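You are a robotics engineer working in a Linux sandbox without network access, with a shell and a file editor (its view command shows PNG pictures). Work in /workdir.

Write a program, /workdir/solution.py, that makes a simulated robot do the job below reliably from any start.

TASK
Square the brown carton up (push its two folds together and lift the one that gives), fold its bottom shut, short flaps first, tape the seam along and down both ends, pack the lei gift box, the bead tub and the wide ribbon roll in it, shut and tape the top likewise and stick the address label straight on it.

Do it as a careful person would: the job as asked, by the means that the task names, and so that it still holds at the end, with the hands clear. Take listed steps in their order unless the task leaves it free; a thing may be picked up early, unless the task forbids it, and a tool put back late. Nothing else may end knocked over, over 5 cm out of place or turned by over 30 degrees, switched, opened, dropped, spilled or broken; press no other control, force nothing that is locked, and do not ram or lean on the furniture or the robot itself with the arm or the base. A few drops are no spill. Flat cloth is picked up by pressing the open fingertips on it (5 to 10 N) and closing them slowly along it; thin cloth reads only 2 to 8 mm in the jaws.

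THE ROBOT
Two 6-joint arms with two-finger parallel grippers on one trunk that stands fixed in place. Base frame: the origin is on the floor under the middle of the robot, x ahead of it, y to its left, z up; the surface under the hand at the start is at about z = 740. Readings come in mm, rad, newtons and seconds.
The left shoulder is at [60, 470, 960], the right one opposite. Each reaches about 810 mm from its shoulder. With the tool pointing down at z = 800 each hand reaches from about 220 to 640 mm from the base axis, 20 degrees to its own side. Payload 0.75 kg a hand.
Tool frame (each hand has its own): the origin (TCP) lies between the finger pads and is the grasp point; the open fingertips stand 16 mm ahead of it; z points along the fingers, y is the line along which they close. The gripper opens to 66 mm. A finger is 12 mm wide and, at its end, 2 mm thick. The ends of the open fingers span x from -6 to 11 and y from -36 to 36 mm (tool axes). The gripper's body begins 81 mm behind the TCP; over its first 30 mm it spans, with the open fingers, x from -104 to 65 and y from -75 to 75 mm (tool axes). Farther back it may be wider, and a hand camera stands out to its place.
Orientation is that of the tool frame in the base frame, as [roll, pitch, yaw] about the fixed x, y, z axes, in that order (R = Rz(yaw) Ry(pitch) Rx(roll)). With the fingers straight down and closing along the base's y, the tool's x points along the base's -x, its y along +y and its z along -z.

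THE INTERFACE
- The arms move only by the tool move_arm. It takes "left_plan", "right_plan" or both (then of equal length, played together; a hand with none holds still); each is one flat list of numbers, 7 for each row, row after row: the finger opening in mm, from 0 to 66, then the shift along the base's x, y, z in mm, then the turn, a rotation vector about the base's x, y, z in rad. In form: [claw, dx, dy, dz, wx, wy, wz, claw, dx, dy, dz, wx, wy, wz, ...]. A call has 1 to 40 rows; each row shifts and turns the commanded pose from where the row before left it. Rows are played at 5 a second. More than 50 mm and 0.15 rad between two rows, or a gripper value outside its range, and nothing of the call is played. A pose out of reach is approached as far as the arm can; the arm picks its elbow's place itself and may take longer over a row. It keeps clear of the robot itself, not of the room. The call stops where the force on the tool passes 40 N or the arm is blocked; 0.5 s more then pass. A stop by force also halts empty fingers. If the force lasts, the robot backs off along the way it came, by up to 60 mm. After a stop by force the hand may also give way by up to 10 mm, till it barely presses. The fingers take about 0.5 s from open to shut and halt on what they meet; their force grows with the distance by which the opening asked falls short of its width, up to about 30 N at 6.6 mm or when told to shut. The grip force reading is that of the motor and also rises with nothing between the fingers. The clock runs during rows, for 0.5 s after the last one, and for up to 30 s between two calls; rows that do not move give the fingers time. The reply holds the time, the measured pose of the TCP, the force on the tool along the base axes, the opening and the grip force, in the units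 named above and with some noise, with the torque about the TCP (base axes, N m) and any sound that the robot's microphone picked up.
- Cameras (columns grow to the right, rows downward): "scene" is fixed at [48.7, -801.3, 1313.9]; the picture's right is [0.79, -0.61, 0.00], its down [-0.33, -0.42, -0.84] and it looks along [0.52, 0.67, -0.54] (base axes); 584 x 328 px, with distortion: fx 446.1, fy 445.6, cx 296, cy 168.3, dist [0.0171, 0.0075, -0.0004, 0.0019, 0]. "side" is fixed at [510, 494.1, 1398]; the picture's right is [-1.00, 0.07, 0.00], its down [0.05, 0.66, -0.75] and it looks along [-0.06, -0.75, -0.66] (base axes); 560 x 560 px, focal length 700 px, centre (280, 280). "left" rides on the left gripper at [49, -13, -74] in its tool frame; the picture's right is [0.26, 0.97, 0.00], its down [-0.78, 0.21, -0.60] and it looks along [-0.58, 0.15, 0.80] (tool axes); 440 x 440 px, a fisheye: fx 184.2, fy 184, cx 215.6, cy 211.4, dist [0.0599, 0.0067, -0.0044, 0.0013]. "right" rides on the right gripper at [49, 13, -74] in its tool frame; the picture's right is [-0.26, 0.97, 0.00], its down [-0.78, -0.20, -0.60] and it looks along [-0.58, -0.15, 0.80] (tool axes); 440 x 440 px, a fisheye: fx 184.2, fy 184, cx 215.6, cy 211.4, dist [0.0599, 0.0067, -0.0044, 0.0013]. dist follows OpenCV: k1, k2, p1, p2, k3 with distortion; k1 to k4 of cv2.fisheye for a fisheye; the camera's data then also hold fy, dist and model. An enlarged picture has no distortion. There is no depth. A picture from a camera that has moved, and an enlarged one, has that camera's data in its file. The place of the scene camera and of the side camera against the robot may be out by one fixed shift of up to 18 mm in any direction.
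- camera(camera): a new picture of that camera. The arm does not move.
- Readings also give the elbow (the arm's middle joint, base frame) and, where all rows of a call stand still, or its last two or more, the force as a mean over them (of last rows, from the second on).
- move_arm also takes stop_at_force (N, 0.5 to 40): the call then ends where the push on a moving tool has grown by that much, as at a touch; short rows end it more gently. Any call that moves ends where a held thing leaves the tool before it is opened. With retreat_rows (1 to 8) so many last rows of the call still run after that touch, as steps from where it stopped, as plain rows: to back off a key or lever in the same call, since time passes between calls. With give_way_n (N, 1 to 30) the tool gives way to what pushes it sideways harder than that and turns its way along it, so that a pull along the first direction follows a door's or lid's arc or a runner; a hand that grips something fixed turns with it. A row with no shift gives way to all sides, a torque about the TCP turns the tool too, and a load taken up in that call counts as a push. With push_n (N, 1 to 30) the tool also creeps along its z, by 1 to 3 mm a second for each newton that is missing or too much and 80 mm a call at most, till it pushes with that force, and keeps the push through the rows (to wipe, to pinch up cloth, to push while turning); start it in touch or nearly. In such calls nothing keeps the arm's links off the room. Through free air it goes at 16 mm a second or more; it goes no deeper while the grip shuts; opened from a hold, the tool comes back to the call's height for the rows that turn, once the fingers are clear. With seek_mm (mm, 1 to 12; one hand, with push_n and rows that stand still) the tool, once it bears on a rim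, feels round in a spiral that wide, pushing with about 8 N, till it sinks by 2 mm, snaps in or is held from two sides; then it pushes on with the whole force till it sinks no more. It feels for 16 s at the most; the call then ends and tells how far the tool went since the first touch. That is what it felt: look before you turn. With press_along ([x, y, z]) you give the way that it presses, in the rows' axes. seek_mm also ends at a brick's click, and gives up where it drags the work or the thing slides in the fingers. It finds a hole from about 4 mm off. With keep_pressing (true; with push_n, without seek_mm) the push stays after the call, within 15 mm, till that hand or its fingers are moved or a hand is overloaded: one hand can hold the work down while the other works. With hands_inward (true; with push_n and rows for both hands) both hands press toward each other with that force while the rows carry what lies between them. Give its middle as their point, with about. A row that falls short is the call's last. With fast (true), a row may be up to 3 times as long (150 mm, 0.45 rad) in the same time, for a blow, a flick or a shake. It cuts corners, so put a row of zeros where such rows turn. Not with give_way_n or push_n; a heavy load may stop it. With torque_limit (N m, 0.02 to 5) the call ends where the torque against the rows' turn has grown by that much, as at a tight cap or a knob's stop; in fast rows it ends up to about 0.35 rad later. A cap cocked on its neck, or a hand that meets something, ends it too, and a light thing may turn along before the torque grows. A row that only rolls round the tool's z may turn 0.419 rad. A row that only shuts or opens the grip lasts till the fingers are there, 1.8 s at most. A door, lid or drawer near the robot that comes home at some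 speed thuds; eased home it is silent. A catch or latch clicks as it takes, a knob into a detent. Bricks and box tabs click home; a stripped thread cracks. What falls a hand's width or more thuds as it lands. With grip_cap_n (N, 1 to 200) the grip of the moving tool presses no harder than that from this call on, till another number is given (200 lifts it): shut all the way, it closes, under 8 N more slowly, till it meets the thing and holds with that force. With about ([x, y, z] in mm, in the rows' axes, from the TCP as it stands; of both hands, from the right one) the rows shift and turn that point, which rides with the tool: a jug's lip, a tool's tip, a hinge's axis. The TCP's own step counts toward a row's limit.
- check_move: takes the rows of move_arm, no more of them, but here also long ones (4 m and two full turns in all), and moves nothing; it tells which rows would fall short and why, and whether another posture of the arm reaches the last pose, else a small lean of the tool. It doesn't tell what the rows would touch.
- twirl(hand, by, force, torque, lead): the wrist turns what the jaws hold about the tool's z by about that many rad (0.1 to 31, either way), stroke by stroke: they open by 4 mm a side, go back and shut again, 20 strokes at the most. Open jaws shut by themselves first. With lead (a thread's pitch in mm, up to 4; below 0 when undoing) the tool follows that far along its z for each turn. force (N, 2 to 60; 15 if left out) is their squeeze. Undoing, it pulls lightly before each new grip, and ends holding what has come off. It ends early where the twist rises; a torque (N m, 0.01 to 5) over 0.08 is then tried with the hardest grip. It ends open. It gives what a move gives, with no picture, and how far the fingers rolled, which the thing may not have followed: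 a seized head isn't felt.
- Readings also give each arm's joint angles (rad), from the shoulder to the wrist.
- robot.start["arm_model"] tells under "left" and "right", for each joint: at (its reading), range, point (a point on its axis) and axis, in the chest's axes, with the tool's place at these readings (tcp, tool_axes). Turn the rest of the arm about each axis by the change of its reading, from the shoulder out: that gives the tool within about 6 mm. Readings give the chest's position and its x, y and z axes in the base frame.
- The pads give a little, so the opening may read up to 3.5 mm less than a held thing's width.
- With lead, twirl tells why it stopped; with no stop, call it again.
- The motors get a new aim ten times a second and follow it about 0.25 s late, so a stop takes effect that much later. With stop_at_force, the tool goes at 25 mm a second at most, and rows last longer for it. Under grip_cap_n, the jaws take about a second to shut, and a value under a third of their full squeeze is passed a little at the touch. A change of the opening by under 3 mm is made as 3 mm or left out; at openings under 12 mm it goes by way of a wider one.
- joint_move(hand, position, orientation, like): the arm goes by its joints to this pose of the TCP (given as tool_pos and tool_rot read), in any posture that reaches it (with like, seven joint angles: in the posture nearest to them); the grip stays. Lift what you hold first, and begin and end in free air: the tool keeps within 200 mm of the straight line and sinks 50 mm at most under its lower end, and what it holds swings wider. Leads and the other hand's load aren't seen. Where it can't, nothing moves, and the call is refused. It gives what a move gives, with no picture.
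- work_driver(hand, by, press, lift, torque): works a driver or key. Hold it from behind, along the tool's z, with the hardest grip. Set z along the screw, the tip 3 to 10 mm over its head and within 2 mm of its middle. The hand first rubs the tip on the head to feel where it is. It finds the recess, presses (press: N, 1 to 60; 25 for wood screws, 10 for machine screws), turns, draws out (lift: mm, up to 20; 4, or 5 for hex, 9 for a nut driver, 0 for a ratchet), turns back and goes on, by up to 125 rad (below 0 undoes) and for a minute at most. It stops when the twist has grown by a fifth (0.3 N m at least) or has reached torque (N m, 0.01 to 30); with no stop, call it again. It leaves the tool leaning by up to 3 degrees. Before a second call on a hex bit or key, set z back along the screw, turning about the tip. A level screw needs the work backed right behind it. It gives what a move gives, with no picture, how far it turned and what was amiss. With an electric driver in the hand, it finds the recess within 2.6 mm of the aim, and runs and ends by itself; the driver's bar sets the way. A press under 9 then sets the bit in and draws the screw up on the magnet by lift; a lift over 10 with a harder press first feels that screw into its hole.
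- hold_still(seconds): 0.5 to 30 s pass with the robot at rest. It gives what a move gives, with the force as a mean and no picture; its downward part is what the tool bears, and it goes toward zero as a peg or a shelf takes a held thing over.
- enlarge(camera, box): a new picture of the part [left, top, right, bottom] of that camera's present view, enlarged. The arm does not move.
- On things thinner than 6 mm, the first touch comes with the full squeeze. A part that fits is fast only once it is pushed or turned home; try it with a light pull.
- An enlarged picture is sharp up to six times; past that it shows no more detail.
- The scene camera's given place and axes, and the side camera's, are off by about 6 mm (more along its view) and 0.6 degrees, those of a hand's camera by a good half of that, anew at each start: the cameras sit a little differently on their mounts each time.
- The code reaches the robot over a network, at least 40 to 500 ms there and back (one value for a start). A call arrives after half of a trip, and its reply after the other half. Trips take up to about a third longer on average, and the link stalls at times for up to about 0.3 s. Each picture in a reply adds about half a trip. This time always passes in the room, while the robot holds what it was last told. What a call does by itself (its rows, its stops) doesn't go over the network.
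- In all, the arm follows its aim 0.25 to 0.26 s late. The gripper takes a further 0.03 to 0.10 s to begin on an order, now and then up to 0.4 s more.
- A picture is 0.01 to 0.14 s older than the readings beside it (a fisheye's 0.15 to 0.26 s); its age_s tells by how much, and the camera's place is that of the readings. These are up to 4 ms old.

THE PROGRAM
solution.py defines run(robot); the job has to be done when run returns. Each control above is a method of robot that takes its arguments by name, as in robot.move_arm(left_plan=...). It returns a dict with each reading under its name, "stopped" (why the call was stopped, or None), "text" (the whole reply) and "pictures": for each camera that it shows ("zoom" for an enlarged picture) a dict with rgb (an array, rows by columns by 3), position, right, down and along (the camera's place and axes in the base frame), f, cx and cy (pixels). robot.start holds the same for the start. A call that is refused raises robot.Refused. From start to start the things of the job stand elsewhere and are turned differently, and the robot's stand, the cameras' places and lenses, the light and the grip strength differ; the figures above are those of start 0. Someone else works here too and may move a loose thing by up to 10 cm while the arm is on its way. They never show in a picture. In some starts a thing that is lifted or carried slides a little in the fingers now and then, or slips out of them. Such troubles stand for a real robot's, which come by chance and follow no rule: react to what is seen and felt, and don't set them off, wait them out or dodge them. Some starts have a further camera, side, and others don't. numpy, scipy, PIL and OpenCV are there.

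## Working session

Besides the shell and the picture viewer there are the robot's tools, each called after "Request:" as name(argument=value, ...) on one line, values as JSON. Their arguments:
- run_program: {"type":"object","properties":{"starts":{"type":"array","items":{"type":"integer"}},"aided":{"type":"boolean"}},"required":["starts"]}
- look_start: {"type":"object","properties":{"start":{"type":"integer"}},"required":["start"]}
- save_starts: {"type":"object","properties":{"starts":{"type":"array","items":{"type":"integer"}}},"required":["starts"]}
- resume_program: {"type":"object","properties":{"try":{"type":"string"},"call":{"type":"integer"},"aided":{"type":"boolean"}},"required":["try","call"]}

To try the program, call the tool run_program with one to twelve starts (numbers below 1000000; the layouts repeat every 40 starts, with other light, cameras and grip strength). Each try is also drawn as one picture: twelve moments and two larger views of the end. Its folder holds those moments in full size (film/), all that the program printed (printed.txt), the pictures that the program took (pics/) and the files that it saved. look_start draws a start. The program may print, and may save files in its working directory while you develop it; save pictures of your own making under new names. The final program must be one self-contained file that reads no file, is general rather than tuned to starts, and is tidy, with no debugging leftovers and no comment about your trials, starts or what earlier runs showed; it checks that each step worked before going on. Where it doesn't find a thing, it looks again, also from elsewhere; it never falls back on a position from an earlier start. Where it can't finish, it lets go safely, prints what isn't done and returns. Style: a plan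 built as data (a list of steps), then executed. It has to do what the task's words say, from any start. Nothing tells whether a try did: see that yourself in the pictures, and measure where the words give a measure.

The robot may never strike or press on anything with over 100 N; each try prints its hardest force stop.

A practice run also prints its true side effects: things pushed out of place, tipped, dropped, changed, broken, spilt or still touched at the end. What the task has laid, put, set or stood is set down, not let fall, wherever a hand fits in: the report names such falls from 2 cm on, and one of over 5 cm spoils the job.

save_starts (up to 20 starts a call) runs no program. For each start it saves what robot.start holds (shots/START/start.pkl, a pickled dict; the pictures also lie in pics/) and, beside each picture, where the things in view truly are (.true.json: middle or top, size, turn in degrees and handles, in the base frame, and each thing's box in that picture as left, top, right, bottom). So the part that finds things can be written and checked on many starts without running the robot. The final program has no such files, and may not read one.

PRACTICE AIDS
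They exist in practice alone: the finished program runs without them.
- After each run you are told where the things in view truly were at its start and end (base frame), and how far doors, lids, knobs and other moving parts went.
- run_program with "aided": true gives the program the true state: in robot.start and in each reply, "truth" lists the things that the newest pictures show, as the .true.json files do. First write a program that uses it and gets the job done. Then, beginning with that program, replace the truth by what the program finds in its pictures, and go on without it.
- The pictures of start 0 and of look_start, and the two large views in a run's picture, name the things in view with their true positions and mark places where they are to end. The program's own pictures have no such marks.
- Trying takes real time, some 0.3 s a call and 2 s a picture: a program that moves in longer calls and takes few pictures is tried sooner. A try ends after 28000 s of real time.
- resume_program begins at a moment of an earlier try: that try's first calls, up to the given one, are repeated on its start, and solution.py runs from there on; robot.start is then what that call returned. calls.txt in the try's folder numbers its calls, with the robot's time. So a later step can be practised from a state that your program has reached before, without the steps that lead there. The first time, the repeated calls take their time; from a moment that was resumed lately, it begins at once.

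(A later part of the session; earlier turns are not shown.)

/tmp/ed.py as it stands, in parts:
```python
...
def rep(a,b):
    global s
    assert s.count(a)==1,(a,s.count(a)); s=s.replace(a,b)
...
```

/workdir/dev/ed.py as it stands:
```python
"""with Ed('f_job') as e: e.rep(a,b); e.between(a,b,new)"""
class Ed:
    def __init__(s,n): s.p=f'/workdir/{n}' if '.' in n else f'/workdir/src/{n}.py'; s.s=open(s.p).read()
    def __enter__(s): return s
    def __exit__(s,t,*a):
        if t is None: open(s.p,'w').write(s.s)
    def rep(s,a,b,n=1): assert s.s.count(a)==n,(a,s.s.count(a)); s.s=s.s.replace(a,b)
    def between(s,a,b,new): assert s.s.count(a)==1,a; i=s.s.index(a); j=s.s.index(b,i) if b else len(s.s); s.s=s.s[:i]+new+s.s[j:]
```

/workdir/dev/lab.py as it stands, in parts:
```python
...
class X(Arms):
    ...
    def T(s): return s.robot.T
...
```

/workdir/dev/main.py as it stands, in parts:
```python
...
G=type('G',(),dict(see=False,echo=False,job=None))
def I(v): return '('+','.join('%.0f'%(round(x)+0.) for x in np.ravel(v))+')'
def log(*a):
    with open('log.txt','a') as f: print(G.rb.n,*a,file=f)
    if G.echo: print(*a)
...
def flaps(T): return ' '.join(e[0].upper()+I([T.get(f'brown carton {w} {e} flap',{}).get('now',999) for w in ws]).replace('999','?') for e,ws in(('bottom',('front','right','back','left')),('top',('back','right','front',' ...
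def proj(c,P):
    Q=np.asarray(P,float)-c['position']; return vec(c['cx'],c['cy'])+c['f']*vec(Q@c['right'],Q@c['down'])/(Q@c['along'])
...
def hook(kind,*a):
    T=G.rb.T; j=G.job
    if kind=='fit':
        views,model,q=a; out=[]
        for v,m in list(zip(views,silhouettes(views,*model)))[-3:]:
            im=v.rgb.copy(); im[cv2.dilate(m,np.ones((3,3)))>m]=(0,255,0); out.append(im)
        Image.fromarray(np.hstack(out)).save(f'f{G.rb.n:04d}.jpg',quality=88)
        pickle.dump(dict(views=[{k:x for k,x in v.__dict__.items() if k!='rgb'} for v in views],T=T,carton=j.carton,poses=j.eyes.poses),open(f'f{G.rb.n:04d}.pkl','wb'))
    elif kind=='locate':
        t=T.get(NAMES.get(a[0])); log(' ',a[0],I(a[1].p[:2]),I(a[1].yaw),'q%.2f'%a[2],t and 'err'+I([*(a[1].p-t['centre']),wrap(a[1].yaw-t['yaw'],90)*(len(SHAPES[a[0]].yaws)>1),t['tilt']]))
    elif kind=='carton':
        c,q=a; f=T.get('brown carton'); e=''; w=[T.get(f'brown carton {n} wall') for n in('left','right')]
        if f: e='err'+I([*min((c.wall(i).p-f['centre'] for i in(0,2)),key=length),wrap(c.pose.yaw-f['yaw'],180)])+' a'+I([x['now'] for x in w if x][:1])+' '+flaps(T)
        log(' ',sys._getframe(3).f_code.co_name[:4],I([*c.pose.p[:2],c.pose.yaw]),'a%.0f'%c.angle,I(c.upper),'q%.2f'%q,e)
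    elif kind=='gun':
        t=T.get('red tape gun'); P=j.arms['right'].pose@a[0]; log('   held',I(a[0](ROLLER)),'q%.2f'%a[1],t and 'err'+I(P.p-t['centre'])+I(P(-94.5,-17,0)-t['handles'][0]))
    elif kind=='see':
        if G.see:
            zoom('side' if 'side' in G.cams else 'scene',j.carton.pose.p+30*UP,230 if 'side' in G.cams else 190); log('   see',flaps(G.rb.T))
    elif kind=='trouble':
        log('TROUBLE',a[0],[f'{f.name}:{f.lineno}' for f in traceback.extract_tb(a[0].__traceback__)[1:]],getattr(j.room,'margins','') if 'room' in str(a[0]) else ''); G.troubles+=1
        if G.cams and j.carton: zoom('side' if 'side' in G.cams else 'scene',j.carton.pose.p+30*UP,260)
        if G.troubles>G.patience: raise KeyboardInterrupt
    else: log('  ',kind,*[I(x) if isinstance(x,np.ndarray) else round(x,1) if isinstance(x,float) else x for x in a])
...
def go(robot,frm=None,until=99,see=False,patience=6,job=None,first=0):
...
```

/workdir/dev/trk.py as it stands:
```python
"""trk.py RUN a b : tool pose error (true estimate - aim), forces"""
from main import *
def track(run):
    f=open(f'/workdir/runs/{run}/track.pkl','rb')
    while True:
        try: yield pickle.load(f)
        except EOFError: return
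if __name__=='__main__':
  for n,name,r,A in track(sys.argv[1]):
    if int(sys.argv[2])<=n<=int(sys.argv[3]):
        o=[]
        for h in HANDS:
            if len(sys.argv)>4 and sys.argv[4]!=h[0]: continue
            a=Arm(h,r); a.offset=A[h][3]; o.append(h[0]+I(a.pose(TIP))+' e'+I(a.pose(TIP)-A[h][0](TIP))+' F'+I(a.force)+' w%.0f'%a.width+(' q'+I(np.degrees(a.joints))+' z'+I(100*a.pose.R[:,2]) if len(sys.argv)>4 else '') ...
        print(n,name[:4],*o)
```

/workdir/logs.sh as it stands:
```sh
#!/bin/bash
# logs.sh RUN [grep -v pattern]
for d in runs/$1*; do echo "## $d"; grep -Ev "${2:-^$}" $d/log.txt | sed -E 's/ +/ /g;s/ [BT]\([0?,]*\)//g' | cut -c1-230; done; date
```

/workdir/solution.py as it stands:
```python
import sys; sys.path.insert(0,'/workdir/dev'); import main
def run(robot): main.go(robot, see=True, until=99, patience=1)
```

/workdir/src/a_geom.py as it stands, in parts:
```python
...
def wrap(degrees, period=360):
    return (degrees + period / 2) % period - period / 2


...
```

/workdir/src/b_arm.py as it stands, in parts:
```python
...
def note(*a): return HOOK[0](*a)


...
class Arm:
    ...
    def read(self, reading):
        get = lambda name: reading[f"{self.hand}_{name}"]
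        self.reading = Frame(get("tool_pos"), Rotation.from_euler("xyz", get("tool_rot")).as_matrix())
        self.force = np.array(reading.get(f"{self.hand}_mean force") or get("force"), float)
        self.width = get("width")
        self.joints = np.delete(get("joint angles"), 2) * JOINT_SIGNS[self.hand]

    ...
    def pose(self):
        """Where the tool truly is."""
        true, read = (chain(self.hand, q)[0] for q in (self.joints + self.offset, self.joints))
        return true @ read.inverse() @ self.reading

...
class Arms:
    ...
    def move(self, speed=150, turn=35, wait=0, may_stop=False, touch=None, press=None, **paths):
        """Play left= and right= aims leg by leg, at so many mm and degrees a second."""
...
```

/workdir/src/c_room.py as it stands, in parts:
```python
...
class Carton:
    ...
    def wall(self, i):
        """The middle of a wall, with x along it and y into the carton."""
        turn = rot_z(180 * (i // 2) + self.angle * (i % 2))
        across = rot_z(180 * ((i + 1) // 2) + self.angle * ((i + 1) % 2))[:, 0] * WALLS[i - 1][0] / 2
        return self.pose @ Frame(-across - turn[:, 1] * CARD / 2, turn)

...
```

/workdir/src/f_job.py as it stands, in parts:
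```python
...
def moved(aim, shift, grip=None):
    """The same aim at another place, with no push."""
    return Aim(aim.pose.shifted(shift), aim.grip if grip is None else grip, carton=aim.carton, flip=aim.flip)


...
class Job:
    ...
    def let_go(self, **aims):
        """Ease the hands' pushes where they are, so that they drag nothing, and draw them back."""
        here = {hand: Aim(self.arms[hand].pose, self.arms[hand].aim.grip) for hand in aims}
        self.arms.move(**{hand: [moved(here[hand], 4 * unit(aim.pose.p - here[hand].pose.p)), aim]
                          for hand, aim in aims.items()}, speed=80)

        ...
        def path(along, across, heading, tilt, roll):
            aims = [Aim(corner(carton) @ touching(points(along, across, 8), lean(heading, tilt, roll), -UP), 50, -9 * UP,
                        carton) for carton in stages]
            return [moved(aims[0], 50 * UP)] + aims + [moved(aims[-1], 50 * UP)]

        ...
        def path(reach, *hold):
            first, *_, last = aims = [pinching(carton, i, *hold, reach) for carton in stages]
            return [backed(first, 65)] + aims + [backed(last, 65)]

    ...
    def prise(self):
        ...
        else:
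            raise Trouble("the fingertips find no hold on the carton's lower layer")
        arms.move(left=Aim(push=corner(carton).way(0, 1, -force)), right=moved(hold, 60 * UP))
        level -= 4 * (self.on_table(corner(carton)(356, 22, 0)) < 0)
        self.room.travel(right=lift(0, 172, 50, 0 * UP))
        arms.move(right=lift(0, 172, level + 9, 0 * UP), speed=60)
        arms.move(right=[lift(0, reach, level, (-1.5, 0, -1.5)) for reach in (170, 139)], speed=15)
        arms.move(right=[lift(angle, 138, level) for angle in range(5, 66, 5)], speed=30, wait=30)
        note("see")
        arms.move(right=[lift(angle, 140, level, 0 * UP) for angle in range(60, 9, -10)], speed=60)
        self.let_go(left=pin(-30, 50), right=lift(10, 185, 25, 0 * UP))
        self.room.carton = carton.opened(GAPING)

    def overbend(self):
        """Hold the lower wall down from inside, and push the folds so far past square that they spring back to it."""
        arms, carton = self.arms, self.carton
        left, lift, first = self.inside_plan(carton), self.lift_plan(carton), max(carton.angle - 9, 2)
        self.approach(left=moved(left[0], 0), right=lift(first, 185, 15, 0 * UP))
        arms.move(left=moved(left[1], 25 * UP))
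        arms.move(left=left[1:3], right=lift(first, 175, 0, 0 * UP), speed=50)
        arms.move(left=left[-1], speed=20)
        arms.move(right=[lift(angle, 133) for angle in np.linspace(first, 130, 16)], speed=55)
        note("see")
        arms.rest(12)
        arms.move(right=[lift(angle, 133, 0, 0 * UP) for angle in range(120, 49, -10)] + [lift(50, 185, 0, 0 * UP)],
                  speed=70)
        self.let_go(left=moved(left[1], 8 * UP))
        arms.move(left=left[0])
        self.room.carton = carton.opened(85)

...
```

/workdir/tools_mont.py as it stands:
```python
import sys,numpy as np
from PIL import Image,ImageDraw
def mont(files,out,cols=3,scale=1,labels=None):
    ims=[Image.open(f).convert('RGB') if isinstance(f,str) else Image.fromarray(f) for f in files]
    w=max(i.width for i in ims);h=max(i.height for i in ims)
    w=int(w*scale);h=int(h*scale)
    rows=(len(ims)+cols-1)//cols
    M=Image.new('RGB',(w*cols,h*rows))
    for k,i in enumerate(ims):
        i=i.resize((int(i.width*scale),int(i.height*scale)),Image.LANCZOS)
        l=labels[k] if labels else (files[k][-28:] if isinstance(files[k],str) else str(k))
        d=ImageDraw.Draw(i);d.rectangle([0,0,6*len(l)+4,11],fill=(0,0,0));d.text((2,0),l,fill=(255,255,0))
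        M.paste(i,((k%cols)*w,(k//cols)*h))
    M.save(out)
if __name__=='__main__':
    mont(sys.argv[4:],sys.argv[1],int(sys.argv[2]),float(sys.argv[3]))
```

Request:
run_program(starts=[6,25,33,27], aided=true)

```text
start 6: the program ran to its end; ended at 471 s after 205 calls; force stops 1, the hardest at 40 N; side effects: order carton front bottom is still touched; picture: runs/111_start6/film.png
truly, at the start (base frame, mm): brown carton middle [473.0, -192.0, 742.0], turned -89.0 degrees; lei gift box middle [387.0, 115.0, 763.0], turned 5.0 degrees; brown carton inside top [428.0, -192.0, 818.0], turned -89.0 degrees; bead tub middle [348.0, 38.0, 767.0], turned 3.0 degrees; wide ribbon roll middle [430.0, 42.0, 764.0], turned -7.0 degrees; address label middle [549.0, 78.0, 815.0], turned -95.0 degrees; brown carton back bottom flap middle [386.0, -343.0, 751.0], turned to 0.0 degrees (shut 90.0, open 0.0); brown carton front bottom flap middle [384.0, -193.0, 742.0], turned to 0.0 degrees (shut 90.0, open 0.0); brown carton right bottom flap middle [390.0, -378.0, 744.0], turned to -0.0 degrees (shut 90.0, open 0.0); brown carton left bottom flap middle [388.0, -158.0, 748.0], turned to 0.0 degrees (shut 90.0, open 0.0); brown carton back wall middle [475.0, -342.0, 751.0], turned to 178.0 degrees (shut 90.0, open 0.0); brown carton right wall middle [475.0, -377.0, 744.0], turned to 2.0 degrees (shut 90.0, open 0.0); brown carton left wall middle [473.0, -157.0, 748.0], turned to 2.0 degrees (shut 90.0, open 0.0); order tray middle [389.0, 75.0, 746.0], turned 3.0 degrees; brown carton back top flap middle [564.0, -341.0, 751.0], turned to 0.0 degrees (shut 90.0, open 0.0); brown carton front top flap middle [562.0, -191.0, 742.0], turned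 to 0.0 degrees (shut 90.0, open 0.0)
truly, at the end (base frame, mm): brown carton middle [450.0, -12.0, 903.0], turned -62.0 degrees; lei gift box middle [365.0, 141.0, 763.0], turned 10.0 degrees; brown carton inside top [498.0, 12.0, 973.0], turned -62.0 degrees; bead tub middle [343.0, 50.0, 767.0], turned 10.0 degrees; wide ribbon roll middle [411.0, 96.0, 764.0], turned 16.0 degrees; address label middle [549.0, 78.0, 815.0], turned -95.0 degrees; brown carton front bottom flap middle [420.0, -30.0, 984.0], turned to -1.8 degrees (shut 90.0, open 0.0); brown carton left bottom flap middle [441.0, 80.0, 1012.0], turned to 1.3 degrees (shut 90.0, open 0.0); brown carton back bottom flap middle [564.0, -7.0, 1039.0], turned to -1.2 degrees (shut 90.0, open 0.0); brown carton right bottom flap middle [545.0, -112.0, 1005.0], turned to 6.4 degrees (shut 90.0, open 0.0); brown carton left wall middle [468.0, 98.0, 933.0], turned to 72.0 degrees (shut 90.0, open 0.0); brown carton back wall middle [592.0, 11.0, 957.0], turned to 108.0 degrees (shut 90.0, open 0.0); brown carton right wall middle [574.0, -99.0, 926.0], turned to 72.0 degrees (shut 90.0, open 0.0); brown carton front top flap middle [478.0, 7.0, 821.0], turned to 0.3 degrees (shut 90.0, open 0.0); brown carton left top flap middle [495.0, 115.0, 855.0], turned to 1.1 degrees (shut 90.0, open 0.0); brown carton back top flap middle [620.0, 29.0, 875.0], turned to 0.5 degrees (shut 90.0, open 0.0)
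truly, parts that move: brown carton back bottom flap turns from 90 (shut) to 0 (open) degrees: 0 at the start, -10.2 to 0 on the way, -1.2 at the end; brown carton front bottom flap turns from 90 (shut) to 0 (open) degrees: 0 at the start, -6 to 1.5 on the way, -1.8 at the end; brown carton right bottom flap turns from 90 (shut) to 0 (open) degrees: -0 at the start, -0 to 17.5 on the way, 6.4 at the end; brown carton left bottom flap turns from 90 (shut) to 0 (open) degrees: 0 at the start, -0.1 to 9.1 on the way, 1.3 at the end; brown carton back wall turns from 90 (shut) to 0 (open) degrees: 178 at the start, 52.1 to 178 on the way, 108 at the end; brown carton right wall turns from 90 (shut) to 0 (open) degrees: 2 at the start, 2 to 127.9 on the way, 72 at the end; brown carton left wall turns from 90 (shut) to 0 (open) degrees: 2 at the start, 2 to 127.9 on the way, 72 at the end; brown carton back top flap turns from 90 (shut) to 0 (open) degrees: 0 at the start, 0 to 0.5 on the way, 0.5 at the end
square the carton up: a move ended early: stopped in row 15 (right hand): the force on the tool passed its limit at 40 N (the readings are from after the stop); the commanded pose is now the measured one

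start 25: the program ran to its end; ended at 1746 s after 827 calls; force stops 0; side effects: none; picture: runs/111_start25/film.png
truly, at the start (base frame, mm): brown carton middle [460.0, -145.0, 742.0], turned -130.0 degrees; lei gift box middle [410.0, 142.0, 763.0], turned -77.0 degrees; brown carton inside top [425.0, -117.0, 818.0], turned -130.0 degrees; bead tub middle [329.0, 169.0, 767.0], turned -79.0 degrees; wide ribbon roll middle [344.0, 89.0, 764.0], turned -89.0 degrees; address label middle [546.0, 100.0, 815.0], turned -88.0 degrees; brown carton front bottom flap middle [391.0, -88.0, 742.0], turned to 0.0 degrees (shut 90.0, open 0.0); brown carton back bottom flap middle [296.0, -204.0, 751.0], turned to 0.0 degrees (shut 90.0, open 0.0); brown carton back wall middle [364.0, -261.0, 751.0], turned to 178.0 degrees (shut 90.0, open 0.0); brown carton left bottom flap middle [417.0, -64.0, 748.0], turned to 0.0 degrees (shut 90.0, open 0.0); order tray middle [371.0, 135.0, 746.0], turned -79.0 degrees; brown carton left wall middle [482.0, -118.0, 748.0], turned to 2.0 degrees (shut 90.0, open 0.0); brown carton right bottom flap middle [276.0, -234.0, 744.0], turned to -0.0 degrees (shut 90.0, open 0.0); brown carton right wall middle [342.0, -288.0, 744.0], turned to 2.0 degrees (shut 90.0, open 0.0); brown carton front top flap middle [528.0, -202.0, 742.0], turned to 0.0 degrees (shut 90.0, open 0.0); brown carton back top flap middle [433.0, -317.0, 751.0], turned to 0.0 degrees (shut 90.0, open 0.0)
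truly, at the end (base frame, mm): brown carton middle [325.0, -245.0, 792.0], turned -55.0 degrees; lei gift box middle [388.0, -204.0, 762.0], turned -146.0 degrees; brown carton inside top [388.0, -201.0, 837.0], turned -55.0 degrees; bead tub middle [362.0, -219.0, 804.0], turned 120.0 degrees; wide ribbon roll middle [414.0, -185.0, 801.0], turned -114.0 degrees; address label middle [410.0, -177.0, 845.0], turned -143.0 degrees; red tape gun middle [435.0, -543.0, 769.0], turned 10.0 degrees; brown carton right bottom flap middle [433.0, -263.0, 837.0], turned to 92.6 degrees (shut 90.0, open 0.0); brown carton right wall middle [454.0, -294.0, 792.0], turned to 87.6 degrees (shut 90.0, open 0.0); brown carton front bottom flap middle [356.0, -223.0, 843.0], turned to 90.2 degrees (shut 90.0, open 0.0); brown carton back bottom flap middle [423.0, -183.0, 843.0], turned to 90.4 degrees (shut 90.0, open 0.0); order tray middle [371.0, 135.0, 746.0], turned -79.0 degrees; brown carton front top flap middle [356.0, -223.0, 742.0], turned to 90.0 degrees (shut 90.0, open 0.0); brown carton left bottom flap middle [346.0, -144.0, 838.0], turned to 92.0 degrees (shut 90.0, open 0.0); brown carton back wall middle [454.0, -161.0, 792.0], turned to 92.4 degrees (shut 90.0, open 0.0); label feeder middle [573.0, 104.0, 777.0], turned -88.0 degrees
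truly, parts that move: brown carton front bottom flap turns from 90 (shut) to 0 (open) degrees: 0 at the start, -8.6 to 90.4 on the way, 90.2 at the end; brown carton back bottom flap turns from 90 (shut) to 0 (open) degrees: 0 at the start, -95.4 to 90.4 on the way, 90.4 at the end; brown carton back wall turns from 90 (shut) to 0 (open) degrees: 178 at the start, 46.7 to 178 on the way, 92.4 at the end; brown carton left bottom flap turns from 90 (shut) to 0 (open) degrees: 0 at the start, 0 to 155.1 on the way, 92 at the end; brown carton left wall turns from 90 (shut) to 0 (open) degrees: 2 at the start, 2 to 133.3 on the way, 87.6 at the end; brown carton right bottom flap turns from 90 (shut) to 0 (open) degrees: -0 at the start, -1.2 to 155.6 on the way, 92.6 at the end; brown carton right wall turns from 90 (shut) to 0 (open) degrees: 2 at the start, 2 to 133.3 on the way, 87.6 at the end; brown carton front top flap turns from 90 (shut) to 0 (open) degrees: 0 at the start, 0 to 90.5 on the way, 90 at the end

start 33: the program ran to its end; ended at 463 s after 202 calls; force stops 0; side effects: order carton right is still touched; picture: runs/111_start33/film.png
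truly, at the start (base frame, mm): brown carton middle [398.0, -125.0, 742.0], turned -65.0 degrees; lei gift box middle [408.0, 184.0, 763.0], turned -72.0 degrees; brown carton inside top [357.0, -144.0, 818.0], turned -65.0 degrees; bead tub middle [325.0, 204.0, 767.0], turned -74.0 degrees; wide ribbon roll middle [347.0, 125.0, 764.0], turned -84.0 degrees; address label middle [537.0, 118.0, 815.0], turned -89.0 degrees; order tray middle [370.0, 173.0, 746.0], turned -74.0 degrees; label feeder middle [563.0, 119.0, 777.0], turned -89.0 degrees; brown carton left top flap middle [461.0, -58.0, 748.0], turned to 0.0 degrees (shut 90.0, open 0.0); brown carton left bottom flap middle [306.0, -128.0, 748.0], turned to 0.0 degrees (shut 90.0, open 0.0); brown carton left wall middle [383.0, -93.0, 748.0], turned to 2.0 degrees (shut 90.0, open 0.0); brown carton front bottom flap middle [317.0, -162.0, 742.0], turned to 0.0 degrees (shut 90.0, open 0.0); brown carton front top flap middle [479.0, -88.0, 742.0], turned to 0.0 degrees (shut 90.0, open 0.0); brown carton back bottom flap middle [380.0, -298.0, 751.0], turned to 0.0 degrees (shut 90.0, open 0.0); brown carton back wall middle [461.0, -261.0, 751.0], turned to 178.0 degrees (shut 90.0, open 0.0); brown carton back top flap middle [541.0, -224.0, 751.0], turned to 0.0 degrees (shut 90.0, open 0.0)
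truly, at the end (base frame, mm): brown carton middle [321.0, 131.0, 787.0], turned -178.0 degrees; lei gift box middle [409.0, 184.0, 763.0], turned -72.0 degrees; bead tub middle [325.0, 204.0, 767.0], turned -74.0 degrees; wide ribbon roll middle [349.0, 125.0, 764.0], turned -83.0 degrees; address label middle [537.0, 118.0, 815.0], turned -89.0 degrees; brown carton left top flap middle [400.0, 39.0, 873.0], turned to 1.3 degrees (shut 90.0, open 0.0); brown carton left wall middle [395.0, 122.0, 886.0], turned to 78.6 degrees (shut 90.0, open 0.0); brown carton left bottom flap middle [390.0, 206.0, 898.0], turned to -0.9 degrees (shut 90.0, open 0.0); brown carton back top flap middle [260.0, 19.0, 911.0], turned to 0.6 degrees (shut 90.0, open 0.0); brown carton back wall middle [254.0, 107.0, 923.0], turned to 101.4 degrees (shut 90.0, open 0.0); label feeder middle [563.0, 119.0, 777.0], turned -89.0 degrees; brown carton back bottom flap middle [247.0, 195.0, 936.0], turned to -0.9 degrees (shut 90.0, open 0.0); brown carton front top flap middle [327.0, 43.0, 776.0], turned to 0.8 degrees (shut 90.0, open 0.0); brown carton front bottom flap middle [315.0, 219.0, 799.0], turned to -0.6 degrees (shut 90.0, open 0.0); order tray middle [370.0, 173.0, 746.0], turned -74.0 degrees; brown carton right top flap middle [187.0, 32.0, 814.0], turned to 1.1 degrees (shut 90.0, open 0.0)
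truly, parts that move: brown carton left top flap turns from 90 (shut) to 0 (open) degrees: 0 at the start, 0 to 1.3 on the way, 1.3 at the end; brown carton left bottom flap turns from 90 (shut) to 0 (open) degrees: 0 at the start, -0.9 to 7.4 on the way, -0.9 at the end; brown carton left wall turns from 90 (shut) to 0 (open) degrees: 2 at the start, 2 to 131.6 on the way, 78.6 at the end; brown carton front bottom flap turns from 90 (shut) to 0 (open) degrees: 0 at the start, -4.1 to 0 on the way, -0.6 at the end; brown carton front top flap turns from 90 (shut) to 0 (open) degrees: 0 at the start, 0 to 1.3 on the way, 0.8 at the end; brown carton back bottom flap turns from 90 (shut) to 0 (open) degrees: 0 at the start, -7.7 to 0 on the way, -0.9 at the end; brown carton back wall turns from 90 (shut) to 0 (open) degrees: 178 at the start, 48.4 to 178 on the way, 101.4 at the end; brown carton back top flap turns from 90 (shut) to 0 (open) degrees: 0 at the start, 0 to 0.6 on the way, 0.6 at the end
stand it bottom up: the carton does not look as it should

start 27: the program ran to its end; ended at 597 s after 258 calls; force stops 0; side effects: none; picture: runs/111_start27/film.png
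truly, at the start (base frame, mm): brown carton middle [371.0, -58.0, 742.0], turned -95.0 degrees; lei gift box middle [323.0, 218.0, 763.0], turned 171.0 degrees; brown carton inside top [326.0, -54.0, 818.0], turned -95.0 degrees; bead tub middle [378.0, 284.0, 767.0], turned 169.0 degrees; wide ribbon roll middle [297.0, 299.0, 764.0], turned 159.0 degrees; address label middle [531.0, 171.0, 815.0], turned -62.0 degrees; order tray middle [330.0, 257.0, 746.0], turned 169.0 degrees; brown carton left bottom flap middle [289.0, -16.0, 748.0], turned to 0.0 degrees (shut 90.0, open 0.0); brown carton front bottom flap middle [282.0, -50.0, 742.0], turned to 0.0 degrees (shut 90.0, open 0.0); brown carton left wall middle [374.0, -23.0, 748.0], turned to 2.0 degrees (shut 90.0, open 0.0); label feeder middle [554.0, 183.0, 777.0], turned -62.0 degrees; brown carton back bottom flap middle [270.0, -200.0, 751.0], turned to 0.0 degrees (shut 90.0, open 0.0); brown carton back wall middle [359.0, -207.0, 751.0], turned to 178.0 degrees (shut 90.0, open 0.0); brown carton right bottom flap middle [271.0, -235.0, 744.0], turned to -0.0 degrees (shut 90.0, open 0.0); brown carton left top flap middle [458.0, -29.0, 748.0], turned to 0.0 degrees (shut 90.0, open 0.0); brown carton front top flap middle [459.0, -65.0, 742.0], turned to 0.0 degrees (shut 90.0, open 0.0)
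truly, at the end (base frame, mm): brown carton middle [361.0, -80.0, 742.0], turned -25.0 degrees; lei gift box middle [323.0, 218.0, 763.0], turned 171.0 degrees; brown carton inside top [343.0, -120.0, 818.0], turned -25.0 degrees; bead tub middle [378.0, 284.0, 767.0], turned 169.0 degrees; wide ribbon roll middle [297.0, 299.0, 764.0], turned 159.0 degrees; address label middle [531.0, 171.0, 815.0], turned -62.0 degrees; brown carton back bottom flap middle [401.0, -196.0, 870.0], turned to -0.9 degrees (shut 90.0, open 0.0); brown carton left top flap middle [335.0, 26.0, 806.0], turned to 0.8 degrees (shut 90.0, open 0.0); brown carton left wall middle [299.0, -50.0, 807.0], turned to 55.5 degrees (shut 90.0, open 0.0); brown carton left bottom flap middle [264.0, -128.0, 806.0], turned to 1.6 degrees (shut 90.0, open 0.0); brown carton back top flap middle [476.0, -35.0, 869.0], turned to 0.7 degrees (shut 90.0, open 0.0); brown carton back wall middle [438.0, -115.0, 869.0], turned to 124.5 degrees (shut 90.0, open 0.0); brown carton right bottom flap middle [463.0, -220.0, 806.0], turned to 5.4 degrees (shut 90.0, open 0.0); brown carton front bottom flap middle [324.0, -160.0, 743.0], turned to 1.2 degrees (shut 90.0, open 0.0); brown carton front top flap middle [399.0, 1.0, 742.0], turned to 0.7 degrees (shut 90.0, open 0.0); brown carton right wall middle [501.0, -144.0, 805.0], turned to 55.5 degrees (shut 90.0, open 0.0)
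truly, parts that move: brown carton left bottom flap turns from 90 (shut) to 0 (open) degrees: 0 at the start, 0 to 6.4 on the way, 1.6 at the end; brown carton front bottom flap turns from 90 (shut) to 0 (open) degrees: 0 at the start, -3.8 to 1.2 on the way, 1.2 at the end; brown carton left wall turns from 90 (shut) to 0 (open) degrees: 2 at the start, 2 to 129.1 on the way, 55.5 at the end; brown carton back bottom flap turns from 90 (shut) to 0 (open) degrees: 0 at the start, -10.4 to 0 on the way, -0.9 at the end; brown carton back wall turns from 90 (shut) to 0 (open) degrees: 178 at the start, 50.9 to 178 on the way, 124.5 at the end; brown carton right bottom flap turns from 90 (shut) to 0 (open) degrees: -0 at the start, -0 to 17.3 on the way, 5.4 at the end; brown carton left top flap turns from 90 (shut) to 0 (open) degrees: 0 at the start, 0 to 1.3 on the way, 0.8 at the end; brown carton front top flap turns from 90 (shut) to 0 (open) degrees: 0 at the start, 0 to 1.6 on the way, 0.7 at the end
square the carton up: the carton does not look as it should
```

```bash
cd /workdir; for d in runs/111*; do echo "## $d"; grep -E "==|TROUBLE|STOP|SOUND|END|CRASH|ABORT" $d/log.txt | cut -c1-200; done
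```

```text
## runs/111_start25
0 == 0 find the things t0 01:54
97 == 1 make room beside the carton t207 01:57
111 == 2 square the carton up t248 01:58
172 == 3 stand it bottom up t393 02:01
210 == 4 fold the bottom's short flaps t482 02:02
247 == 5 fold the bottom's long flaps t567 02:04
284 == 6 tape the bottom t660 02:06
396 == 7 turn the carton over t841 02:10
435 == 8 bend the far flap out of the way t935 02:12
475 == 9 pack the lei gift box t1054 02:15
528 == 10 pack the ribbon roll t1173 02:17
548 == 11 pack the bead tub t1216 02:18
586 == 12 fold the top's short flaps t1289 02:19
615 STOP stopped in row 30 (left hand): the held thing left the tool; the commanded pose is now the measured one
616 STOP stopped in row 3 (right hand): the held thing left the tool; the commanded pose is now the measured one
619 == 13 turn the far flap up again t1364 02:20
635 == 14 fold the top's long flaps t1400 02:21
658 == 15 tape the top t1448 02:22
787 == 16 stick the label on t1648 02:27
814 == 17 put the tape gun back t1717 02:29
826 == 18 take the hands away t1742 02:29
827 END t1746 02:29
## runs/111_start27
0 == 0 find the things t0 01:54
97 == 1 make room beside the carton t196 01:57
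111 == 2 square the carton up t239 01:58
179 TROUBLE the carton does not look as it should ['square:356', 'find_carton:291'] 
187 == 3 stand it bottom up t416 02:01
257 TROUBLE the carton does not slide ['stand_on_end:412', 'bring:236'] 
258 ABORT
## runs/111_start33
0 == 0 find the things t0 01:54
97 == 1 make room beside the carton t210 01:58
110 == 2 square the carton up t252 01:58
170 == 3 stand it bottom up t404 02:01
184 TROUBLE the carton does not look as it should ['stand_on_end:410', 'find_carton:291'] 
201 TROUBLE the carton does not look as it should ['stand_on_end:410', 'find_carton:291'] 
202 ABORT
## runs/111_start6
0 == 0 find the things t0 01:54
97 == 1 make room beside the carton t210 01:58
109 == 2 square the carton up t250 01:58
142 STOP stopped in row 15 (right hand): the force on the tool passed its limit at 40 N (the readings are from after th
143 TROUBLE a move ended early: stopped in row 15 (right hand): the force on the tool passed its limit at 40 N (the readings are from after the stop); the commanded pose is now the measured one ['squa
204 TROUBLE the carton does not look as it should ['square:356', 'find_carton:291'] 
205 ABORT
```

```bash
cd /workdir; ./logs.sh 111_start33 "^(9|1[01])[0-9] " | head -40; python3 dev/trk.py 111_start33 160 176; ./logs.sh 111_start27 "^(9|1[01])[0-9] "| head -40
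```

```text
## runs/111_start33
0 == 0 find the things t0 01:54
121 appr (426,-189,-65) a3 (0,0,0,0) q0.99 err(-3,4,0,0) a(2)
128 find (456,-180,-99) a2 (0,0,0,0) q0.99 err(-2,2,0,0) a(2)
128 spot bring (456,-180,-99,0) s2.0 2s
134 appr (456,-177,-99) a3 (0,0,0,0) q0.99 err(-2,5,0,0) a(2)
139 pin 1.7 2.5 5 3.3 3.1
146 see B(-3,14,-8,7) T(0,0,1,?)
152 find (460,-171,-98) a19 (0,0,0,0) q0.99 err(-2,2,0,0) a(19) B(0,1,-1,1)
152 tight inside_plan left (110,70,52,70) 1 (92,17,8,1)
157 appr (460,-171,-98) a20 (0,0,0,0) q0.98 err(-2,2,0,0) a(19) B(0,1,-1,1)
162 see B(-2,5,-1,1) T(0,0,1,?)
170 find (606,158,-98) a89 (0,0,0,0) q0.80 err(180,187,-33,-26) a(80) B(-4,2,-1,1) T(0,?,1,1)
170 == 3 stand it bottom up t404 02:01
175 find (1315,276,-94) a93 (0,0,0,0) q0.00 err(995,140,-46,84) a(79) B(-1,?,-1,-1) T(1,?,1,1)
179 find (1380,431,-64) a101 (0,0,0,0) q0.00 err(1054,312,104,-66) a(79) B(-1,?,-1,-1) T(1,?,1,1)
184 find (1530,195,-83) a102 (0,0,0,0) q0.00 err(1212,47,-46,-85) a(79) B(-1,?,-1,-1) T(1,?,1,1)
184 TROUBLE the carton does not look as it should ['stand_on_end:410', 'find_carton:291'] 
192 find (1301,253,-106) a64 (0,0,0,0) q0.00 err(971,89,92,72) a(79) B(-1,?,-1,-1) T(1,?,1,1)
196 find (1468,249,-78) a97 (0,0,0,0) q0.00 err(1149,109,-46,-80) a(79) B(-1,?,-1,-1) T(1,?,1,1)
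201 find (1519,212,-84) a109 (0,0,0,0) q0.00 err(1201,57,-45,-86) a(79) B(-1,?,-1,-1) T(1,?,1,1)
201 TROUBLE the carton does not look as it should ['stand_on_end:410', 'find_carton:291'] 
202 ABORT
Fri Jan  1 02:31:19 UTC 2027
160 move l(356,-85,746) e(0,0,0) F(-2,4,19) w0 r(326,-349,793) e(-1,-1,0) F(-1,0,2) w50
161 move l(354,-87,747) e(-2,-2,1) F(0,-2,16) w0 r(359,-97,870) e(-4,-2,1) F(-9,-11,8) w50
163 hold l(354,-87,747) e(-2,-2,2) F(-1,2,17) w0 r(360,-95,869) e(-3,1,1) F(-6,-7,4) w50
164 move l(354,-87,746) e(-2,-2,0) F(-1,0,16) w0 r(332,-298,904) e(-2,0,0) F(1,0,-2) w50
165 move l(333,-82,762) e(1,0,-1) F(2,-5,-4) w0 r(333,-298,905) e(-1,0,0) F(0,1,-2) w50
166 move l(326,-78,939) e(0,2,-4) F(0,0,-4) w0 r(333,-298,905) e(-1,0,1) F(0,0,-2) w50
167 move l(384,9,1020) e(-2,0,-4) F(0,-1,-2) w66 r(362,-203,1023) e(1,-1,-1) F(1,1,-2) w66
168 hold l(384,9,1021) e(-2,0,-3) F(1,-1,-3) w66 r(363,-203,1024) e(1,-1,0) F(0,0,-1) w66
171 move l(482,226,1025) e(0,-3,1) F(4,-3,1) w66 r(363,-203,1025) e(1,-1,1) F(0,1,-1) w66
172 move l(481,227,1025) e(-1,-3,1) F(2,-1,1) w66 r(492,23,997) e(2,-2,1) F(-4,-5,-2) w66
173 hold l(481,227,1025) e(-1,-3,1) F(3,-2,0) w66 r(492,24,998) e(2,-1,1) F(-3,-4,-1) w66
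176 move l(462,160,1024) e(-1,2,0) F(-3,3,-1) w66 r(529,0,997) e(0,1,1) F(-5,-4,-2) w66
## runs/111_start27
0 == 0 find the things t0 01:54
121 appr (370,-131,-94) a2 (0,0,0,0) q0.99 err(4,2,0,1) a(2)
128 find (462,-160,-105) a2 (0,0,0,0) q0.98 
128 spot bring (462,-160,-105,0) s1.0 3s
132 appr (461,-161,-105) a2 (0,0,0,0) q0.99 err(5,0,0,0) a(2)
139 pin -0.5 -2.4 5 4.4 3.2
146 see B(-2,17,-10,6) T(0,0,1,?)
152 find (471,-149,-105) a19 (0,0,0,0) q0.98 err(7,2,0,0) a(19) B(0,4,-3,1)
157 appr (470,-150,-105) a20 (0,0,0,0) q0.97 err(6,0,0,0) a(19) B(0,4,-3,1)
162 see B(-4,9,-1,1) T(0,0,2,?)
170 find (557,166,-94) a96 (0,0,0,0) q0.78 err(126,186,-36,-43) a(82) B(-4,6,-1,1) T(0,?,1,1)
174 find (495,195,-79) a95 (0,0,0,0) q0.78 err(93,246,-35,-58) a(81) B(-4,6,-1,1) T(0,?,1,1)
179 find (470,120,-100) a78 (0,0,0,0) q0.69 err(48,72,18,-55) a(75) B(-1,6,-1,1) T(1,?,1,1)
179 TROUBLE the carton does not look as it should ['square:356', 'find_carton:291'] 
187 find (376,-65,-136) a94 (0,0,0,0) q0.91 err(19,-22,0,-89) a(72) B(?,6,0,1) T(1,0,1,1)
187 == 3 stand it bottom up t416 02:01
191 find (370,-62,-135) a96 (0,0,0,0) q0.89 err(11,-22,0,-88) a(72) B(1,6,0,1) T(1,?,1,1)
191 spot bring (380,-100,-100,1) s1.8 5s
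191 tight slide_plan right (56,0,50,180) 1 (48,38,14,0)
197 appr (361,-63,-145) a104 (0,0,0,0) q0.95 err(-7,-27,0,82) a(72) B(1,6,0,1) T(1,?,1,1)
206 find (392,-88,-118) a97 (0,0,0,0) q0.87 err(29,-23,0,-86) a(62) B(1,6,0,2) T(1,?,1,1)
206 spot bring (380,-100,-100,1) s1.8 7s
206 tight slide_plan right (56,0,50,180) 1 (153,38,33,0)
210 appr (380,-76,-131) a113 (0,0,0,0) q0.94 err(2,-25,0,81) a(62) B(1,6,0,2) T(1,?,1,1)
218 find (394,-91,-113) a98 (0,0,0,0) q0.88 err(29,-21,0,-88) a(56) B(1,5,-1,2) T(1,?,1,1)
218 spot bring (380,-100,-100,1) s1.9 6s
218 tight slide_plan right (56,0,50,180) 1 (175,39,36,0)
223 appr (384,-81,-124) a116 (0,0,0,0) q0.93 err(5,-28,0,81) a(56) B(1,5,-1,2) T(1,?,1,1)
231 find (393,-91,-113) a98 (0,0,0,0) q0.88 err(28,-21,0,-88) a(56) B(1,5,-1,2) T(1,?,1,1)
231 spot bring (380,-100,-100,1) s1.9 6s
231 tight slide_plan right (56,0,50,180) 1 (175,39,36,0)
235 appr (385,-77,-123) a118 (0,0,0,0) q0.94 err(5,-27,0,82) a(56) B(1,5,-1,2) T(1,?,1,1)
243 find (393,-90,-112) a99 (0,0,0,0) q0.88 err(27,-21,0,-87) a(56) B(1,5,-1,2) T(1,?,1,1)
243 spot bring (380,-100,-100,1) s1.9 8s
243 tight slide_plan right (56,0,50,180) 1 (176,39,36,-1)
248 appr (385,-82,-124) a116 (0,0,0,0) q0.93 err(5,-29,0,81) a(56) B(1,5,-1,2) T(1,?,1,1)
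257 find (392,-90,-113) a99 (0,0,0,0) q0.88 err(27,-21,0,-88) a(56) B(1,5,-1,2) T(1,?,1,1)
257 TROUBLE the carton does not slide ['stand_on_end:412', 'bring:236'] 
258 ABORT
```

View /workdir/runs/111_start25/film.png

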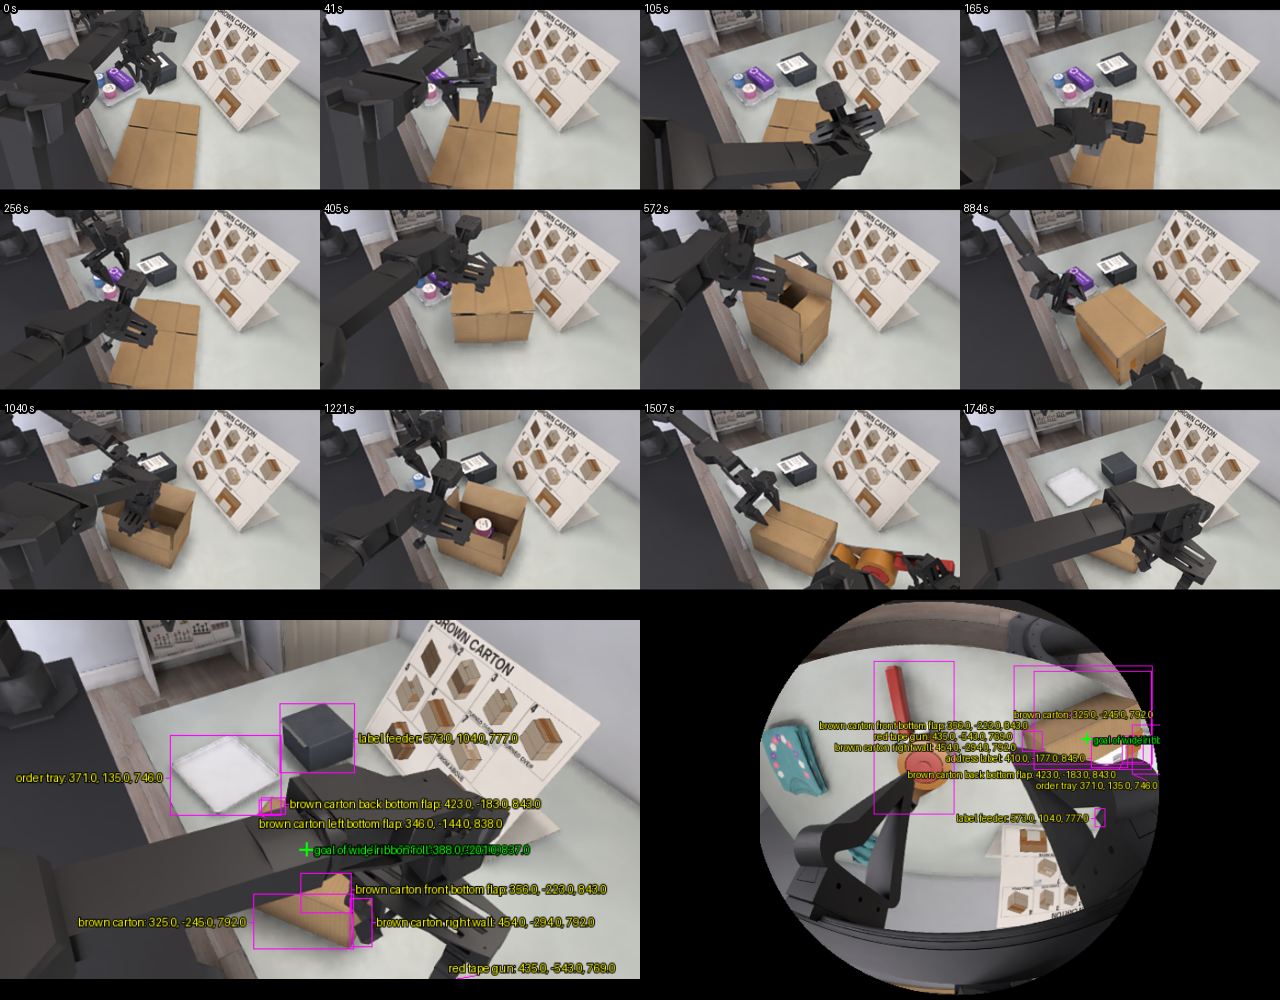

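```bash
cd /workdir && grep -n "flap" dev/lab.py | head; grep -ln "top flap\|bottom flap\|'top'\|'bottom'" runs/0[5-9]*/solution.py runs/10*/solution.py | head -30; grep -n "'top'\|'bottom'\|top flap\|bottom flap" runs/056*/solution.py runs/093*/solution.py runs/105*/solution.py | cut -c1-220; python3 tools_mont.py tmp/m.png 2 1 runs/111_start33/f0170.jpg runs/111_start33/p0162.png; ls runs/111_start33/film runs/111_start27/film runs/111_start6/film
```

```text
126:        a=x.ang(f'{n} {end} flap')
runs/104_start16/solution.py
runs/105_start16/solution.py
runs/106_start16/solution.py
runs/107_start16/solution.py
runs/105_start16/solution.py:13:    note(); truecarton(x,j,'top')
runs/105_start16/solution.py:15:    j.push_short_flaps(); note(); truecarton(x,j,'top')
runs/105_start16/solution.py:16:    j.crease_short_flaps(); note(); truecarton(x,j,'top')
runs/105_start16/solution.py:17:    j.fold_long_flaps(); note(); truecarton(x,j,'top')
runs/111_start27/film:
00_0s.png
01_25s.png
02_55s.png
03_78s.png
04_113s.png
05_145s.png
06_187s.png
07_268s.png
08_318s.png
09_398s.png
10_469s.png
11_597s.png

runs/111_start33/film:
00_0s.png
01_17s.png
02_51s.png
03_70s.png
04_94s.png
05_139s.png
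06_167s.png
07_232s.png
08_275s.png
09_325s.png
10_413s.png
11_463s.png

runs/111_start6/film:
00_0s.png
01_16s.png
02_50s.png
03_69s.png
04_93s.png
05_130s.png
06_167s.png
07_201s.png
08_277s.png
09_327s.png
10_415s.png
11_471s.png
```

View /workdir/tmp/m.png

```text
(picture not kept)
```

```bash
cd /workdir && sed -n 118,135p dev/lab.py; grep -n "rot_x\|def turn\|def carry" src_old/f_job.py | head -20; grep -n "carry\|turn_\|stand" runs/07[28]*/solution.py runs/098*/solution.py | cut -c1-200 | head
python3 - <<'E'
s=open('/workdir/dev/main.py').read()
s=s.replace("log('   see',flaps(G.rb.T))","log('   see',cerr(j.carton,G.rb.T))")
s=s.replace('''        c,q=a; f=T.get('brown carton'); e=''; w=[T.get(f'brown carton {n} wall') for n in('left','right')]
        if f: e='err'+I([*min((c.wall(i).p-f['centre'] for i in(0,2)),key=length),wrap(c.pose.yaw-f['yaw'],180)])+' a'+I([x['now'] for x in w if x][:1])+' '+flaps(T)
''','''        c,q=a; e=cerr(c,T)
''')
s=s.replace("def proj(c,P):",'''def cerr(c,T):
    f=T.get('brown carton'); w=[T.get(f'brown carton {n} wall') for n in('left','right')]
    return ('err'+I([*min((c.wall(i).p-f['centre'] for i in(0,2)),key=length),wrap(c.pose.yaw-f['yaw'],180)]) if f else '')+' a'+I([x['now'] for x in w if x][:1])+' '+flaps(T)
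def proj(c,P):''')
open('/workdir/dev/main.py','w').write(s)
E
PYTHONPATH=dev python3 - <<'E'
from ed import *
with Ed('f_job') as e:
    e.rep("        self.let_go(left=moved(left[1], 8 * UP))\n        arms.move(left=left[0])\n","        note(\"see\")\n        self.let_go(left=moved(left[1], 8 * UP))\n        note(\"see\")\n        arms.move(left=left[0])\n        note(\"see\")\n")
E
cat > solution.py <<'E'
import sys; sys.path.insert(0,'/workdir/dev'); import main
def run(robot): main.go(robot, frm=('111_start33',110), see=True, until=3, patience=0)
E
```

```text
    if 'things' in x.k: room.things=x.k['things']
    return j
def truecarton(x,j,end='bottom'):
    if ismock(x): return
    T=x.T; up=list(j.carton.upper); P=boxpose(T); names=('front','right','back','left')
    if end=='top':
        t=T['brown carton']; P=Frame(V(*t['centre'])-rot_z(t['yaw'])@V(0,76.6,0),rot_z(t['yaw'])); names=('back','right','front','left')
    for i,n in enumerate(names):
        a=x.ang(f'{n} {end} flap')
        if a==a: up[i]=a
    j.room.carton=replace(j.carton,pose=P,upper=tuple(up)); say('  carton',P.p,P.yaw,up)

class TrueEyes:
    def __init__(s,x): s.x=x
    def find_gun(s):
        x=s.x
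        if ismock(x): return x.k['gun']
        for cam in ('right','scene','side'):
72:    def carry_plan(self, x, y, yaw, turn=0):
76:            R = rot_z(part * wrap(yaw - start.pose.yaw)) @ start.pose.R @ rot_x(part * turn)
104:    def carry(self, x, y, yaw, turn=0):
runs/072_start16/solution.py:9:    j.return_gun(); x.pic('right'); say(j.gun_home.p,j.gun_home.yaw,x.T.get('red tape gun'))
runs/072_start16/solution.py:10:    j.carry(400,-150,-58); look()
runs/078_start16/solution.py:8:    j.carry(390,-190,-50); look()
runs/098_start16/solution.py:15:    j.return_gun(); x.zoom('side',B(-25,0,20),150); truecarton(x,j)
runs/098_start16/solution.py:16:    for yw in (-75,-62): j.carry(B.p[0],B.p[1],yw,90); x.zoom('side',B(-25,0,0),200); say(j.carton.wall(0).p)
```

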